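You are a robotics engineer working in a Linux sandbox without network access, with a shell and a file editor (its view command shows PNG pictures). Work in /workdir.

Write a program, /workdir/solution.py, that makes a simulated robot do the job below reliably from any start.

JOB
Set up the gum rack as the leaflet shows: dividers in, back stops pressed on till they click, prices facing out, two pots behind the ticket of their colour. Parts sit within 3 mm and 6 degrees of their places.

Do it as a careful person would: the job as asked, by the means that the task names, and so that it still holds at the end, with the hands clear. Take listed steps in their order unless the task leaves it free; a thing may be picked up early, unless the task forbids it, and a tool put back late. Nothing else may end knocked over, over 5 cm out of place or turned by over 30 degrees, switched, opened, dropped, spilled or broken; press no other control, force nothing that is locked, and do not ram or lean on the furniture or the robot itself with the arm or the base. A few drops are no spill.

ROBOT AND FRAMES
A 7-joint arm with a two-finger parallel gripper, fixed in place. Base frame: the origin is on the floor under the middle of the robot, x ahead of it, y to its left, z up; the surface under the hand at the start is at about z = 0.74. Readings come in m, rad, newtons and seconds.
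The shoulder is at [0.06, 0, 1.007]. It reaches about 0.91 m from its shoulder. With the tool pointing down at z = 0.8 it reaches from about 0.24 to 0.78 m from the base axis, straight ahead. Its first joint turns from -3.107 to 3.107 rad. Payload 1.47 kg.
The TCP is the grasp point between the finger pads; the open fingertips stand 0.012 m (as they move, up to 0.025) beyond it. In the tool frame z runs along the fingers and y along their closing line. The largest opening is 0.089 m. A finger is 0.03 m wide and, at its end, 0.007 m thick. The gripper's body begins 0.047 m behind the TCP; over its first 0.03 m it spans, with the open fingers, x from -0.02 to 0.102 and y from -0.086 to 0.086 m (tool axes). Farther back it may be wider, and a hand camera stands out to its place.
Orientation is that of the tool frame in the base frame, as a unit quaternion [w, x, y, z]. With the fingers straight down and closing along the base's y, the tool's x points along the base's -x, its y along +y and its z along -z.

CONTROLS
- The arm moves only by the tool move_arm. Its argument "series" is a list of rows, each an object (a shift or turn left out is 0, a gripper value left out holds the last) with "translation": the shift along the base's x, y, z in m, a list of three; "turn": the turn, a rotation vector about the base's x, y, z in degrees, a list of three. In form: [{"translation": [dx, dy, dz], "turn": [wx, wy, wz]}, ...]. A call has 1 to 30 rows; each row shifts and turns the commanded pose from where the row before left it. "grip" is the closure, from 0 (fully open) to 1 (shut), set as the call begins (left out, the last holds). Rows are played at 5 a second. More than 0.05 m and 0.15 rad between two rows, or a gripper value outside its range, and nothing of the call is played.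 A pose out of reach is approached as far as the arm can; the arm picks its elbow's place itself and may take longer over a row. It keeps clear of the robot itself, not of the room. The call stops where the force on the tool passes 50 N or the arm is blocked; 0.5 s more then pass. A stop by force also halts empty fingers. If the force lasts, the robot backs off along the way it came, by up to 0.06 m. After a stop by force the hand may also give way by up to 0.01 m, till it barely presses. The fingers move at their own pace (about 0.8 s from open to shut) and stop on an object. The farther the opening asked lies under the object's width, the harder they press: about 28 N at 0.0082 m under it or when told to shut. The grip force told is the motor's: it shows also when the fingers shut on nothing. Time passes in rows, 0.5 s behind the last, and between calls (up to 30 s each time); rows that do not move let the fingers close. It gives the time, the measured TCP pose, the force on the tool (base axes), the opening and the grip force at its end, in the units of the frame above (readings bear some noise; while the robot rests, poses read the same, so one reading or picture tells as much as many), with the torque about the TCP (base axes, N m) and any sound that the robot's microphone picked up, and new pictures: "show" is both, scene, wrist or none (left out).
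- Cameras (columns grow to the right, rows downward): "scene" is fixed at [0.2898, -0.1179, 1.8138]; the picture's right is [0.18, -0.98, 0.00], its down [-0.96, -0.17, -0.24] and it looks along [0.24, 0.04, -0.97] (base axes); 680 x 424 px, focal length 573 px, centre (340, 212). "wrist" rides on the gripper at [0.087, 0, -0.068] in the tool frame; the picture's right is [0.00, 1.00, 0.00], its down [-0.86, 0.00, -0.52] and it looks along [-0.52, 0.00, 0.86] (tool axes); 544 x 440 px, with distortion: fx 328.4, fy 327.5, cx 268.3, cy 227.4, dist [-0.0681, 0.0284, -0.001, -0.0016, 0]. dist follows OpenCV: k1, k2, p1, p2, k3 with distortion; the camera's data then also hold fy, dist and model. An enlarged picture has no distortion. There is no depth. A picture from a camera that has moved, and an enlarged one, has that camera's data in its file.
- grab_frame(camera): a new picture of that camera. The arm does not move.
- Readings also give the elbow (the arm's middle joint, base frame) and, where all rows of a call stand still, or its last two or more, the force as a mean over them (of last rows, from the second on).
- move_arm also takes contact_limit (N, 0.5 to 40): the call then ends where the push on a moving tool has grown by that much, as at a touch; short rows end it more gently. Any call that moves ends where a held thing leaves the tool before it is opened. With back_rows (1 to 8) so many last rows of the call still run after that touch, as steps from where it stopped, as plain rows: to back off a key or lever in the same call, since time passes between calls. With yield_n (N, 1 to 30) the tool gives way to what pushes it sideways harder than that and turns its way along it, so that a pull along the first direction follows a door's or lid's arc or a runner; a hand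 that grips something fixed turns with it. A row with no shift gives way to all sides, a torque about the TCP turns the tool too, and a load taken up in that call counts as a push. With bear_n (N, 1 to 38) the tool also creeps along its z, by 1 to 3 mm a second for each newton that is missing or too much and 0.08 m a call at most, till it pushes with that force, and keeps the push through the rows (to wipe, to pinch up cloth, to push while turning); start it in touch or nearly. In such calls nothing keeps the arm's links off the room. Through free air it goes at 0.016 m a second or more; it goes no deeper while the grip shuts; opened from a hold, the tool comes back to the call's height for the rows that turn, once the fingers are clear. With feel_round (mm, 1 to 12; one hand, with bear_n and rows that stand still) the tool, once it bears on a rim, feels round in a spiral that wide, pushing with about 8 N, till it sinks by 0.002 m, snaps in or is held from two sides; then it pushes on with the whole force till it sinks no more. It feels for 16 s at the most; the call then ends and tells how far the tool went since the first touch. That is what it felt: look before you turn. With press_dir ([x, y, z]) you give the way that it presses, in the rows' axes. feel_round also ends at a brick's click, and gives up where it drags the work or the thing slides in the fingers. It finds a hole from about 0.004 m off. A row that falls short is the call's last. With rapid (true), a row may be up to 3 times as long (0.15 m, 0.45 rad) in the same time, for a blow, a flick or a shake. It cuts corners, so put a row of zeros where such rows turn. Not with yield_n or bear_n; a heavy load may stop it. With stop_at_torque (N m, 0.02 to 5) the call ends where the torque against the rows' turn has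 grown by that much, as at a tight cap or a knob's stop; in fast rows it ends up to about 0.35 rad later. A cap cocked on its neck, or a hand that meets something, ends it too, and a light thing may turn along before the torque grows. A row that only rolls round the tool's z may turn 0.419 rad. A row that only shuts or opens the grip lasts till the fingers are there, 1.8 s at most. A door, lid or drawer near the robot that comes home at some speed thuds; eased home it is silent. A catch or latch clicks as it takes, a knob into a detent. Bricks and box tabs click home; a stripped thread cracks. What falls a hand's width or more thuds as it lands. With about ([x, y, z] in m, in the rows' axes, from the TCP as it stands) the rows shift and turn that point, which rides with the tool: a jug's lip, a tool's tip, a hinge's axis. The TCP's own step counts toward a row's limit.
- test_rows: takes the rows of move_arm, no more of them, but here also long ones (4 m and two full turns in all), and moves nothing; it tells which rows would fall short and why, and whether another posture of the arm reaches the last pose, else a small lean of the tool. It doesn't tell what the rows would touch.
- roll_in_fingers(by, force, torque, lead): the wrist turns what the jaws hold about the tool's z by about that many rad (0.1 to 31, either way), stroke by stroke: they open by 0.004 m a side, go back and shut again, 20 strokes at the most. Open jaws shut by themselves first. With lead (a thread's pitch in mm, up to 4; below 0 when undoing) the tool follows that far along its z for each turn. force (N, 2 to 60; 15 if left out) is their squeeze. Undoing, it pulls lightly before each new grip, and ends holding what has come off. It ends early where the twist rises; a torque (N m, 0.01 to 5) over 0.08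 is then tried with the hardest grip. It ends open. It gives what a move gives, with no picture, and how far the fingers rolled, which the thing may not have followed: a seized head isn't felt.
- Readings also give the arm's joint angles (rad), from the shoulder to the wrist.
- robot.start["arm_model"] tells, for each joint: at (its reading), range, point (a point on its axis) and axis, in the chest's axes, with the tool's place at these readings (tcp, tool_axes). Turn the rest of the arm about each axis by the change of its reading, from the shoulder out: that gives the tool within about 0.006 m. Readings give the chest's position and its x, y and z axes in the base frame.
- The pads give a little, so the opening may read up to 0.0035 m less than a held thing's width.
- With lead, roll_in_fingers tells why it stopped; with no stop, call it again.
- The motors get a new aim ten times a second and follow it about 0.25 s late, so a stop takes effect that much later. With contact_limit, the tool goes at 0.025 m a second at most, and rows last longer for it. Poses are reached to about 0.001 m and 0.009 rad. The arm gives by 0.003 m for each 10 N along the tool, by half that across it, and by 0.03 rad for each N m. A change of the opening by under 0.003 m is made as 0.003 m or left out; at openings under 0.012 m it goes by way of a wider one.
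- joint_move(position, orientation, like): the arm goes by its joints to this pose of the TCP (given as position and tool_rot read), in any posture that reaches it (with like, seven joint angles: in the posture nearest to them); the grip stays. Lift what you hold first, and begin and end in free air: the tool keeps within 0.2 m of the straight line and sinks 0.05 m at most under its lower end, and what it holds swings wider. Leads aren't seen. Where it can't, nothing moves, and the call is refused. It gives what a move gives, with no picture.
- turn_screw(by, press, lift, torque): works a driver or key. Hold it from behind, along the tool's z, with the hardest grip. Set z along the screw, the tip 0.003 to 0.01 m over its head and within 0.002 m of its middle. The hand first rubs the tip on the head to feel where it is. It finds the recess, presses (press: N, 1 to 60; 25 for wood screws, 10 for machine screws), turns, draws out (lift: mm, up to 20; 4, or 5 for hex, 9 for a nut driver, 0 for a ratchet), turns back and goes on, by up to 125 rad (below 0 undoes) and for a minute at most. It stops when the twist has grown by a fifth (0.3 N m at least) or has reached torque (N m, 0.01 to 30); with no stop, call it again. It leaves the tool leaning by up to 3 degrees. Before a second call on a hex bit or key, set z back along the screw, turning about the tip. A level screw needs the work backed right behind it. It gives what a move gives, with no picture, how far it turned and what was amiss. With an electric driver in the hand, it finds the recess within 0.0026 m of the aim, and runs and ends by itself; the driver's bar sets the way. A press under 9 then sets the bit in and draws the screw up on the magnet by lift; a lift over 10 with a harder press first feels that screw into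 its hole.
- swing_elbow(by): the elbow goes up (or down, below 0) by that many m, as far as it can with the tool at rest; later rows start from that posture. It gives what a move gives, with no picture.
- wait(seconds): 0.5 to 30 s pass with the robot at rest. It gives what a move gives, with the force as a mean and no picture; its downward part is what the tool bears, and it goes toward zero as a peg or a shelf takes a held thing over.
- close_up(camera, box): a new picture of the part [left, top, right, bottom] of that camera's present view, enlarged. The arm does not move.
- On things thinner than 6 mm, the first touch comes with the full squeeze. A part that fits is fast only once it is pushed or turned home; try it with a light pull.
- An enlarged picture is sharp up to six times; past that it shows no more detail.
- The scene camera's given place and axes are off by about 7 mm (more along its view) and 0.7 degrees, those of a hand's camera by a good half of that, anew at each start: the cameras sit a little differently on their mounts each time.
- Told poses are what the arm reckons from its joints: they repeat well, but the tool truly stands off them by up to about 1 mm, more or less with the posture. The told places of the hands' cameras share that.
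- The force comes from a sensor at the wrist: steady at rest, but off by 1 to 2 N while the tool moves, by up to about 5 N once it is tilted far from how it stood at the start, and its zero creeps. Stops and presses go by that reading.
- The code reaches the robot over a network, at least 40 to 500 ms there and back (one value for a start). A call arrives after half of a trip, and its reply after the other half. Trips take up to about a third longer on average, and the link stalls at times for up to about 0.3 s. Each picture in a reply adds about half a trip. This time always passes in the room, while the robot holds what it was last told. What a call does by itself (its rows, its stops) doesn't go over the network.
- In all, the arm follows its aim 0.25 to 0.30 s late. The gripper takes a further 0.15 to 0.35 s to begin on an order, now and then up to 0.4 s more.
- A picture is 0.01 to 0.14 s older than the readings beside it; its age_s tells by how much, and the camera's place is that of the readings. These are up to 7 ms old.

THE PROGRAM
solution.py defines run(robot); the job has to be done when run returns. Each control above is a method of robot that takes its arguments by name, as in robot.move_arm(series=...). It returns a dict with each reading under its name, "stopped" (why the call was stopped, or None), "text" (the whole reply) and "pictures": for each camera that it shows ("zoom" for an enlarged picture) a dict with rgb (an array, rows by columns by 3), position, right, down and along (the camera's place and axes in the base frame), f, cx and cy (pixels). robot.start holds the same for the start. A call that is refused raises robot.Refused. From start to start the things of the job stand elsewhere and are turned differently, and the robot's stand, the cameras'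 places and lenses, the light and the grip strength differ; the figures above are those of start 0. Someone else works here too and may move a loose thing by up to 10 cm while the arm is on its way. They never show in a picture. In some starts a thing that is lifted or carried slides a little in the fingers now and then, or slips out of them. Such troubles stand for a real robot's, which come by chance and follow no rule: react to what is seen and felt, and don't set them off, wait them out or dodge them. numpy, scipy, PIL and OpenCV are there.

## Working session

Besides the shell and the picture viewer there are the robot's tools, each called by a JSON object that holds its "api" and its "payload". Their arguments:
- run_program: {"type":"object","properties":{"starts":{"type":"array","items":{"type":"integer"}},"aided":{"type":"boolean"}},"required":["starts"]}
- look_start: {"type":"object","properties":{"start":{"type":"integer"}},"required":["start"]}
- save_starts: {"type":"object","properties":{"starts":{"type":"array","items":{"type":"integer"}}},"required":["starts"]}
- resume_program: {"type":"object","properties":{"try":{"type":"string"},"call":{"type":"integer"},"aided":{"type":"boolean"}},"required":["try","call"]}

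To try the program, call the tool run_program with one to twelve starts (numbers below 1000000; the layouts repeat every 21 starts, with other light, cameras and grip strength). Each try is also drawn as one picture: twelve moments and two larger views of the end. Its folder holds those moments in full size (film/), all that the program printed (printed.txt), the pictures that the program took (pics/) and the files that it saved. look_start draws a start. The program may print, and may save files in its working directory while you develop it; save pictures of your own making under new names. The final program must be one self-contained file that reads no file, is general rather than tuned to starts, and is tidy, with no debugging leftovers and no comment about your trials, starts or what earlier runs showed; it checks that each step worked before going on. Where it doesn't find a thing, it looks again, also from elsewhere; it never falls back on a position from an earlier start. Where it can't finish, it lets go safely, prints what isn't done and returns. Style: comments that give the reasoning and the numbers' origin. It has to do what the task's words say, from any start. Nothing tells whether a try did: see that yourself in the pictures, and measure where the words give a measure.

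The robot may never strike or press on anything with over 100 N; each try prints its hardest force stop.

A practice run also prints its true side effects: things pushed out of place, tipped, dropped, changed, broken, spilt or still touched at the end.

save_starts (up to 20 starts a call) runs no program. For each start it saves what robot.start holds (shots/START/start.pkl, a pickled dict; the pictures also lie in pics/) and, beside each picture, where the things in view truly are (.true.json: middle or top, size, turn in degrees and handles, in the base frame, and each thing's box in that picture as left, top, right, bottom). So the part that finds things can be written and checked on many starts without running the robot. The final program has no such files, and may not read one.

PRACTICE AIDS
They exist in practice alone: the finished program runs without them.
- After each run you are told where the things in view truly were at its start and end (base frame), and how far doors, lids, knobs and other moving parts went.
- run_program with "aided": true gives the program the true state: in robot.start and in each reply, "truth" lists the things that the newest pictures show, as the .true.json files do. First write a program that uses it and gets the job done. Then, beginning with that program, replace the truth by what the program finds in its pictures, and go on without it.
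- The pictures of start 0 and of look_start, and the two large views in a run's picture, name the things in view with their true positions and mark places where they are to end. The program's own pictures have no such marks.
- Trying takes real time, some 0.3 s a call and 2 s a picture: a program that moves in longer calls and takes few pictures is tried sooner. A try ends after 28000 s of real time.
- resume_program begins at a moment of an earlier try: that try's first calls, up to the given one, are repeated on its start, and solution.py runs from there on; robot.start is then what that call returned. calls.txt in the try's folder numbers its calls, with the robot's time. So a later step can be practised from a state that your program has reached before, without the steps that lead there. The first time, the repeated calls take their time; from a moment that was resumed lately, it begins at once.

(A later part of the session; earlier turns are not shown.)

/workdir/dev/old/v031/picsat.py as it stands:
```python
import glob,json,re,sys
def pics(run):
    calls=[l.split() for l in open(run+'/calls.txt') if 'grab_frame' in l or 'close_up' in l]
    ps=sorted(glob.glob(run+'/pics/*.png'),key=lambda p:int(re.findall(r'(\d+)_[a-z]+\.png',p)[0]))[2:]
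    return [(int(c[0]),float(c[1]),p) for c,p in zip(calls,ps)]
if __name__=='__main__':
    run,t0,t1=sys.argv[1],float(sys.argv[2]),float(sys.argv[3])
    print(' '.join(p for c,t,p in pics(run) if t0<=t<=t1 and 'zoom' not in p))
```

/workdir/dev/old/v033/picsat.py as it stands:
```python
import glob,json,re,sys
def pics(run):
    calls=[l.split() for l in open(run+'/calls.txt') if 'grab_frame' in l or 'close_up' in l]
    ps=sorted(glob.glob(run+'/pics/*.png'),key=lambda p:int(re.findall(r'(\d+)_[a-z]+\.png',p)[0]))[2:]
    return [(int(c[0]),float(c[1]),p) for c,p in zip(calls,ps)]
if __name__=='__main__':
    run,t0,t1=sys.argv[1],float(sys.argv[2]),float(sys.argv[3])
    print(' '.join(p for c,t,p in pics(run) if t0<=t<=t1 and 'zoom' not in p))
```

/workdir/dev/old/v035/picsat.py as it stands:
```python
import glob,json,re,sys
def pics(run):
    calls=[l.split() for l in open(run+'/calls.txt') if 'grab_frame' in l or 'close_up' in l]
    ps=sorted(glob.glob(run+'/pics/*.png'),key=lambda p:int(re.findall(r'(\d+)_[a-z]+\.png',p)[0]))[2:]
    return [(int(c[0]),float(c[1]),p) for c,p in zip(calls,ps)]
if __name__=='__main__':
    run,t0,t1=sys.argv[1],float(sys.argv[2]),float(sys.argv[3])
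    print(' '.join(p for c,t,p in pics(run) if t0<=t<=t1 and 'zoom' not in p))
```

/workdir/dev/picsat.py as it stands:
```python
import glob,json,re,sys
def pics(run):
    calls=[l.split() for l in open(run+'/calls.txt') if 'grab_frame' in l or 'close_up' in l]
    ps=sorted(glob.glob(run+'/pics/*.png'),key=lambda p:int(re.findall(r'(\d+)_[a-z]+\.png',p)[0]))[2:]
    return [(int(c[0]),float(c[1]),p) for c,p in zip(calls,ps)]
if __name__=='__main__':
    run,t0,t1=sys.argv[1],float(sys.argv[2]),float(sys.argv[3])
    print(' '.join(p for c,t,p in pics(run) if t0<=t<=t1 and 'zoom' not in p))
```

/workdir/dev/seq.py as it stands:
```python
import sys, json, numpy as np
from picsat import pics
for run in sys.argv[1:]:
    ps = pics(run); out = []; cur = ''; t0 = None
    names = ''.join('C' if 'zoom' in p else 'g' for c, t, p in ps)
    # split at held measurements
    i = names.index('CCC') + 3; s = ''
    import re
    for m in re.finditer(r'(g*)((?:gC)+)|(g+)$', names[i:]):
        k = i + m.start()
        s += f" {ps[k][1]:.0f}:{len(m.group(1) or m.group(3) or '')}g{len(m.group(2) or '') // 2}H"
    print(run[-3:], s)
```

View /workdir/runs/048_start275/film.png

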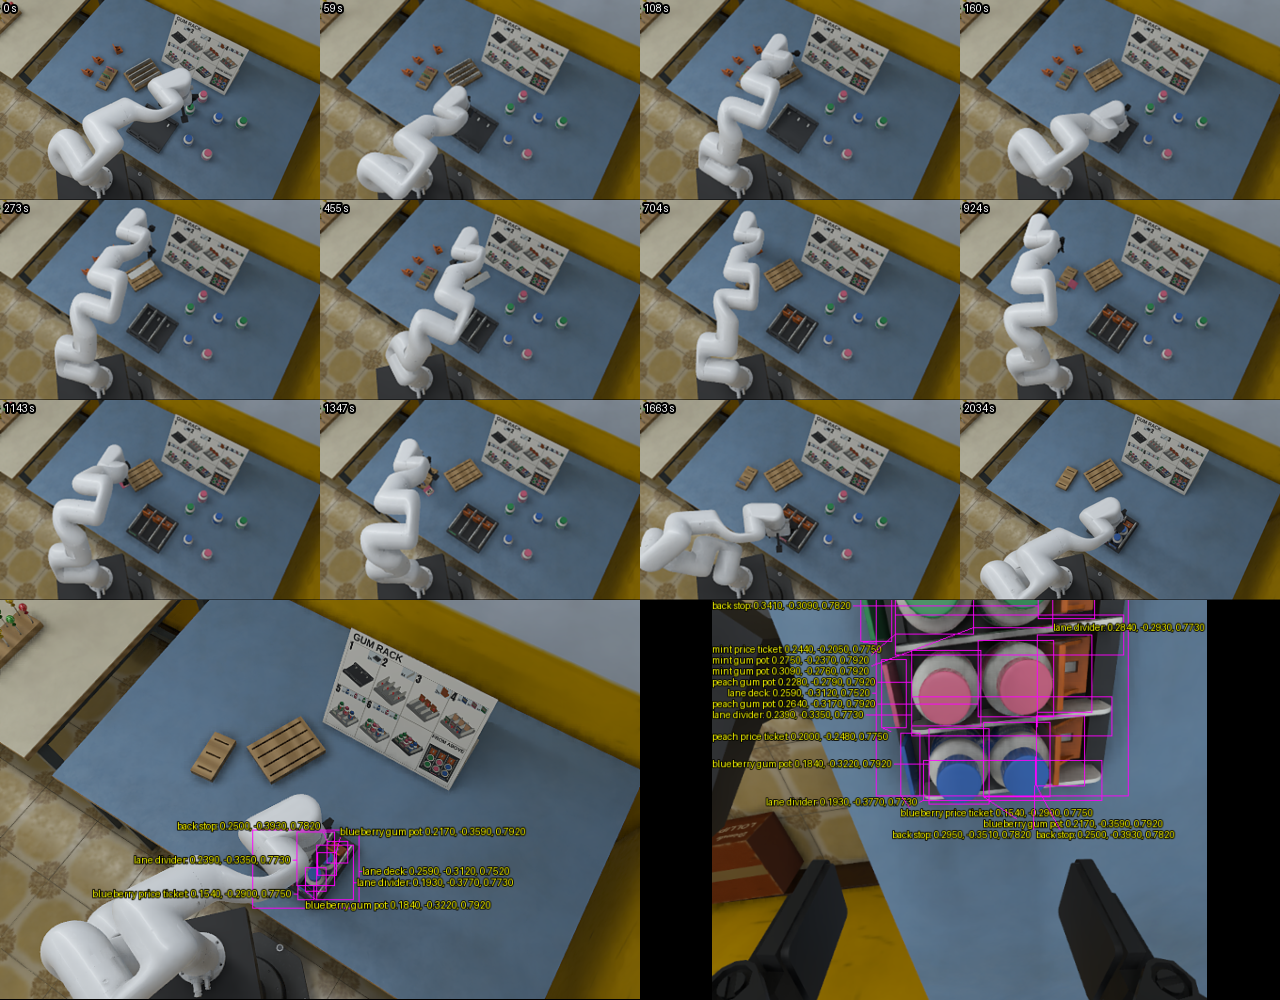

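```bash
cd /workdir && cat dev/endchk.py && python3 dev/seq.py runs/048_start2* && ls runs/048_start275 runs/048_start275/film
```

```text
import sys, numpy as np
# per start: deck x y yaw | dividers (x y)*4 | per colour: ticket x y yaw, pot x y, pot x y | stops (x y)*n
def check(name, line):
    deck, div, m, p, b, st = [np.array(s.split(), float) for s in line.split('|')]
    pts, want, tags = [], [], []
    a = np.radians(deck[2]); R = np.array([[np.cos(a), np.sin(a)], [-np.sin(a), np.cos(a)]])
    def add(tag, xy, places):
        q = R @ (xy - deck[:2]); places = np.array(places, float)
        pts.append(q); want.append(places[np.linalg.norm(places - q, axis=1).argmin()]); tags.append(tag)
    for xy in div.reshape(-1, 2): add('div', xy, [(x, 2.5) for x in (-93, -31, 31, 93)])
    for c, x in zip((m, p, b), (-62, 0, 62)):
        add('tick', c[:2], [(x, -87.5)])
        for xy in c[3:].reshape(-1, 2): add('pot', xy, [(x, 6), (x, -45.8)])
    for xy in st.reshape(-1, 2): add('stop', xy, [(x, 53) for x in (-62, 0, 62)])
    pts, want = np.array(pts), np.array(want)
    assert len({tuple(w) for w in want}) == len(want)
    d = np.linalg.norm(pts - want, axis=1)
    print(name, {t: round(float(max(x for x, u in zip(d, tags) if u == t)), 1) for t in dict.fromkeys(tags)},
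          'ticket yaw off', [float((c[2] - deck[2] + 180) % 360 - 180) for c in (m, p, b)])
for l in sys.stdin:
    if l.strip(): check(*l.split(':'))
273  47:2g2H 89:3g2H 132:3g2H 175:3g2H 218:3g2H 278:2g2H 327:2g2H 379:4g2H 447:6g2H 513:6g2H 582:4g2H 629:3g2H 669:3g2H 709:3g2H 752:3g2H 792:3g2H 836:13g0H
274  46:2g2H 86:3g2H 132:3g2H 174:3g2H 215:3g2H 265:2g2H 312:3g2H 350:2g2H 396:4g2H 453:6g2H 518:6g2H 581:4g2H 624:3g2H 668:3g2H 713:3g2H 755:3g2H 793:3g2H 832:13g0H
275  64:2g2H 99:3g2H 135:3g2H 182:32g2H 555:8g2H 654:2g2H 698:2g2H 743:4g2H 795:86g2H 1666:6g2H 1731:4g2H 1774:3g2H 1815:3g2H 1855:3g2H 1898:3g2H 1938:3g2H 1979:13g0H
276  43:2g2H 81:3g2H 127:3g2H 167:3g2H 211:3g4H 280:2g2H 327:3g2H 377:2g2H 429:4g2H 484:6g2H 546:6g2H 609:4g2H 655:3g2H 698:3g2H 738:3g2H 779:3g2H 820:3g2H 862:13g0H
277  47:2g2H 84:3g2H 127:3g2H 168:3g10H 334:2g2H 360:25g4H 643:8g2H 713:3g2H 762:2g2H 815:14g2H 961:13g2H 1099:5g2H 1182:4g2H 1238:6g2H 1306:6g2H 1372:4g2H 1417:3g2H 1457:3g2H 1499:4g2H 1545:3g2H 1585:3g2H 1625:13g0H
278  19:3g1H 56:42g2H 510:3g2H 560:3g2H 607:3g2H 650:5g2H 724:3g2H 771:2g2H 826:5g2H 901:4g2H 966:6g2H 1042:6g2H 1115:7g2H 1193:9g2H 1310:2g2H 1351:3g2H 1401:3g2H 1452:3g2H 1499:9g2H 1620:2g2H 1660:13g0H
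279  16:3g1H 54:2g2H 96:3g2H 140:3g2H 183:3g2H 229:3g2H 287:2g2H 347:3g2H 397:2g2H 453:4g2H 519:6g2H 586:6g2H 657:4g2H 708:3g2H 755:3g2H 802:3g2H 854:3g2H 899:3g2H 945:13g0H
280  46:2g2H 85:3g2H 132:3g2H 179:3g2H 221:5g2H 287:2g2H 339:5g2H 408:4g2H 470:6g2H 538:6g2H 602:4g2H 646:3g2H 688:3g2H 730:3g2H 780:3g2H 823:3g2H 867:13g0H
281  54:2g2H 104:3g2H 153:3g2H 210:3g2H 266:3g2H 333:2g2H 384:2g2H 449:4g2H 517:6g2H 596:6g2H 669:4g2H 723:3g2H 775:3g2H 826:3g2H 880:3g2H 941:3g2H 992:13g0H
282  16:3g1H 54:2g2H 100:3g2H 141:3g2H 184:3g2H 233:3g2H 296:2g2H 344:3g2H 392:2g2H 440:4g2H 498:6g2H 566:6g2H 636:4g2H 688:3g2H 734:3g2H 779:3g2H 821:3g2H 865:3g2H 909:13g0H
283  51:2g2H 92:9g2H 214:3g2H 270:3g2H 323:3g2H 379:2g2H 427:2g2H 485:4g2H 539:6g4H 628:6g2H 704:4g2H 756:3g2H 801:3g2H 849:3g2H 896:3g2H 945:3g2H 990:13g0H
runs/048_start275:
calls.txt
film
film.png
pics
printed.txt
solution.py

runs/048_start275/film:
00_0s.png
01_59s.png
02_108s.png
03_160s.png
04_273s.png
05_455s.png
06_704s.png
07_924s.png
08_1143s.png
09_1347s.png
10_1663s.png
11_2034s.png
```

```bash
cd /workdir && python3 dev/endchk.py <<'E'
273: 490 -56 -19|579 -84 520 -64 462 -43 403 -23|402 -118 -20 417 -78 434 -30|462 -138 -19 475 -99 492 -50|519 -160 -19 533 -119 550 -70|449 15 566 -26
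274: 461 -78 -18|551 -105 492 -86 374 -47 433 -66|375 -143 -18 387 -102 404 -54|434 -162 -18 463 -73 448 -122|493 -181 -18 507 -141 522 -93|419 -9 537 -48
275: 259 -312 -137|193 -377 239 -335 284 -293|244 -205 -137 275 -237 309 -276|200 -248 -138 228 -279 264 -317|154 -290 -137 184 -322 217 -359|341 -309 250 -393 295 -351
276: 536 22 171|444 34 505 25 566 15 626 6|611 99 171 604 58 596 7|550 109 172 543 67 535 17|487 118 171 482 77 473 26|589 -39 467 -21
277: 520 -70 101|499 21 512 -40 524 -101 537 -162|618 -113 101 578 -122 528 -132|606 -53 101 566 -61 515 -71|593 8 101 553 0 503 -10|481 -141 456 -20
278: 531 -104 0|624 -102 561 -102 501 -101 437 -101|469 -190 0 469 -149 469 -98|531 -191 0 531 -150 532 -97|592 -192 -1 593 -151 594 -99|594 -51 532 -51
279: 623 -56 165|532 -34 592 -51 652 -67 712 -82|706 12 165 693 -28 681 -77|645 30 165 635 -12 621 -62|586 45 165 575 5 561 -45|669 -123 549 -91
280: 498 -119 -25|584 -155 527 -130 470 -104 415 -78|405 -173 -25 423 -136 445 -88|462 -199 -25 479 -161 501 -114|518 -225 -25 535 -186 557 -140|576 -97 520 -71
281: 432 -54 -168|342 -76 402 -62 463 -50 524 -36|474 45 -167 484 4 495 -46|413 33 -168 423 -8 434 -59|353 19 -167 362 -22 373 -72|504 -92 383 -118
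282: 636 57 5|728 68 667 63 605 57 543 52|580 -34 4 578 5 574 59|643 -29 5 639 12 636 64|705 -24 5 701 16 698 68|632 110 693 115
283: 427 -78 -105|407 -168 422 -107 439 -48 454 12|359 4 -104 399 -5 449 -20|342 -56 -105 434 -79 384 -66|326 -114 -105 368 -126 419 -139|495 -31 463 -151
E
cat dev/picsat.py; cat dev/mont.py; for s in 273 274 275 276 277 278 279 280 281 282 283; do echo -n "$s snaps: "; grep -ci snap runs/048_start$s/calls.txt; done; tail -3 runs/048_start275/calls.txt | cut -c1-200
```

```text
273 {'div': 0.7, 'tick': 1.6, 'pot': 1.2, 'stop': 0.8} ticket yaw off [-1.0, 0.0, 0.0]
274 {'div': 1.1, 'tick': 0.9, 'pot': 1.6, 'stop': 1.4} ticket yaw off [0.0, 0.0, 0.0]
275 {'div': 1.0, 'tick': 1.0, 'pot': 2.0, 'stop': 0.7} ticket yaw off [0.0, -1.0, 0.0]
276 {'div': 1.8, 'tick': 1.5, 'pot': 0.9, 'stop': 1.0} ticket yaw off [0.0, 1.0, 0.0]
277 {'div': 1.7, 'tick': 1.2, 'pot': 2.1, 'stop': 1.2} ticket yaw off [0.0, 0.0, 0.0]
278 {'div': 1.1, 'tick': 1.5, 'pot': 1.4, 'stop': 1.0} ticket yaw off [0.0, 0.0, -1.0]
279 {'div': 0.7, 'tick': 1.6, 'pot': 1.8, 'stop': 0.4} ticket yaw off [0.0, 0.0, 0.0]
280 {'div': 1.2, 'tick': 1.2, 'pot': 1.8, 'stop': 0.6} ticket yaw off [0.0, 0.0, 0.0]
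281 {'div': 1.2, 'tick': 1.6, 'pot': 1.5, 'stop': 1.0} ticket yaw off [1.0, 0.0, 1.0]
282 {'div': 0.9, 'tick': 2.4, 'pot': 1.5, 'stop': 0.7} ticket yaw off [-1.0, 0.0, 0.0]
283 {'div': 1.7, 'tick': 1.3, 'pot': 2.3, 'stop': 1.1} ticket yaw off [1.0, 0.0, 0.0]
import glob,json,re,sys
def pics(run):
    calls=[l.split() for l in open(run+'/calls.txt') if 'grab_frame' in l or 'close_up' in l]
    ps=sorted(glob.glob(run+'/pics/*.png'),key=lambda p:int(re.findall(r'(\d+)_[a-z]+\.png',p)[0]))[2:]
    return [(int(c[0]),float(c[1]),p) for c,p in zip(calls,ps)]
if __name__=='__main__':
    run,t0,t1=sys.argv[1],float(sys.argv[2]),float(sys.argv[3])
    print(' '.join(p for c,t,p in pics(run) if t0<=t<=t1 and 'zoom' not in p))
import sys
from PIL import Image, ImageDraw
def mont(files,cols,out='/tmp/m.png',scale=1.0,gamma=1.0):
    ims=[Image.open(f).convert('RGB') for f in files]
    ims=[i.resize((int(i.width*scale),int(i.height*scale)),Image.LANCZOS).point(lambda v:255*(v/255)**gamma) for i in ims]
    w=max(i.width for i in ims);h=max(i.height for i in ims)
    W=Image.new('RGB',(w*cols,h*((len(ims)+cols-1)//cols)))
    for k,i in enumerate(ims):
        ImageDraw.Draw(i).text((3,3),files[k].split('/')[-1],fill=(255,255,0))
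        W.paste(i,((k%cols)*w,(k//cols)*h))
    W.save(out)
if __name__=='__main__':
    mont(sys.argv[5:],int(sys.argv[1]),sys.argv[2],float(sys.argv[3]),float(sys.argv[4]))
273 snaps: 0
274 snaps: 0
275 snaps: 0
276 snaps: 0
277 snaps: 0
278 snaps: 0
279 snaps: 0
280 snaps: 0
281 snaps: 0
282 snaps: 0
283 snaps: 0
1064 2031.8 s grab_frame
1065 2033.6 s move_arm
1066 2033.6 s grab_frame
```

```bash
cd /workdir && f=($(python3 dev/picsat.py runs/048_start275 1979 2040)); python3 dev/mont.py 4 /tmp/a.png 0.6 0.8 ${f[@]:0:8}; f=($(python3 dev/picsat.py runs/048_start277 168 1180)); echo ${#f[@]}; python3 dev/mont.py 8 /tmp/b.png 0.36 0.8 $(for i in $(seq 0 2 $((${#f[@]}-1))); do echo ${f[$i]}; done)
```

```text
103
```

View /tmp/a.png

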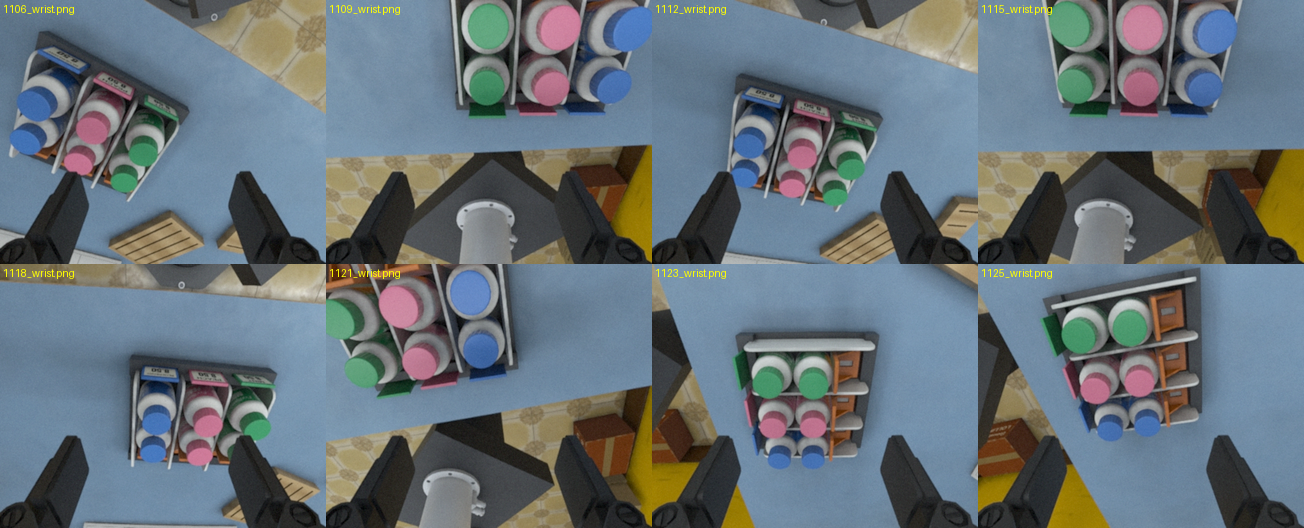

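View /tmp/b.png

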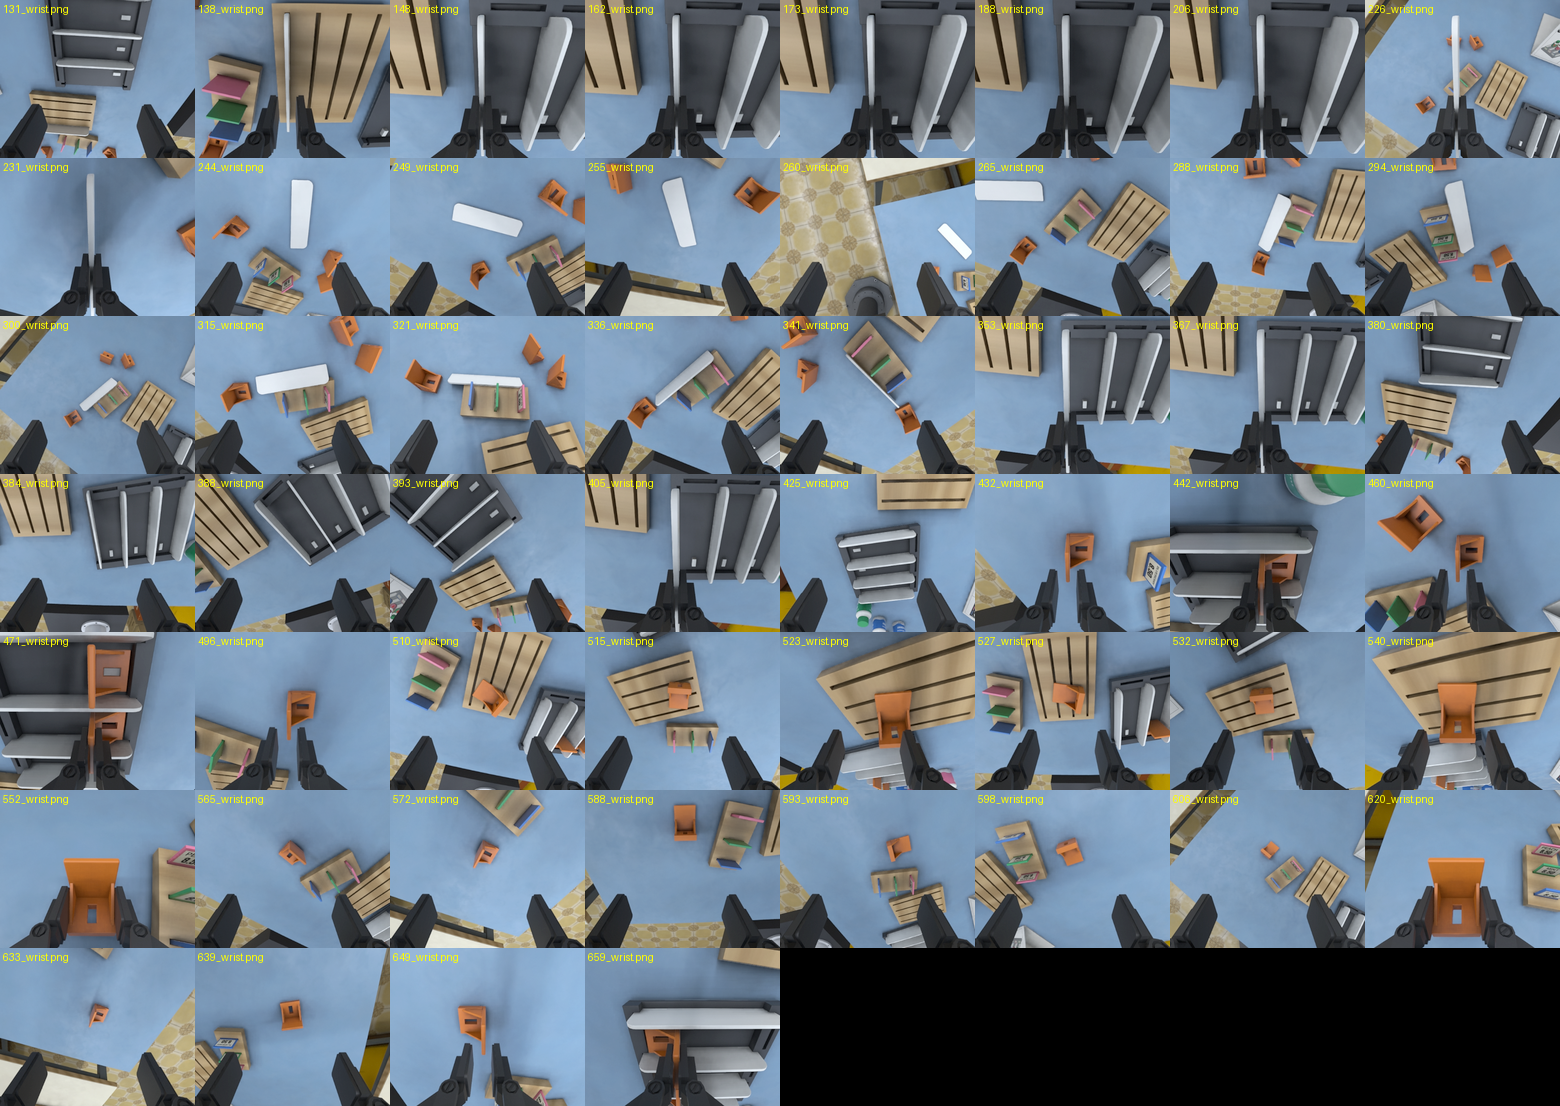

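```bash
cd /workdir && f=($(python3 dev/picsat.py runs/048_start278 56 520)); echo ${#f[@]}; python3 dev/mont.py 8 /tmp/a.png 0.33 0.8 $(for i in $(seq 0 2 $((${#f[@]}-1))); do echo ${f[$i]}; done) $(python3 dev/picsat.py runs/048_start278 1115 1310) $(python3 dev/picsat.py runs/048_start278 1499 1620 | cut -d' ' -f1-8); python3 dev/mont.py 8 /tmp/b.png 0.33 0.8 $(python3 dev/picsat.py runs/048_start283 92 214) $(python3 dev/picsat.py runs/048_start280 221 408) $(python3 dev/picsat.py runs/048_start278 650 724)  $(python3 dev/picsat.py runs/048_start278 826 901)
```

```text
45
```

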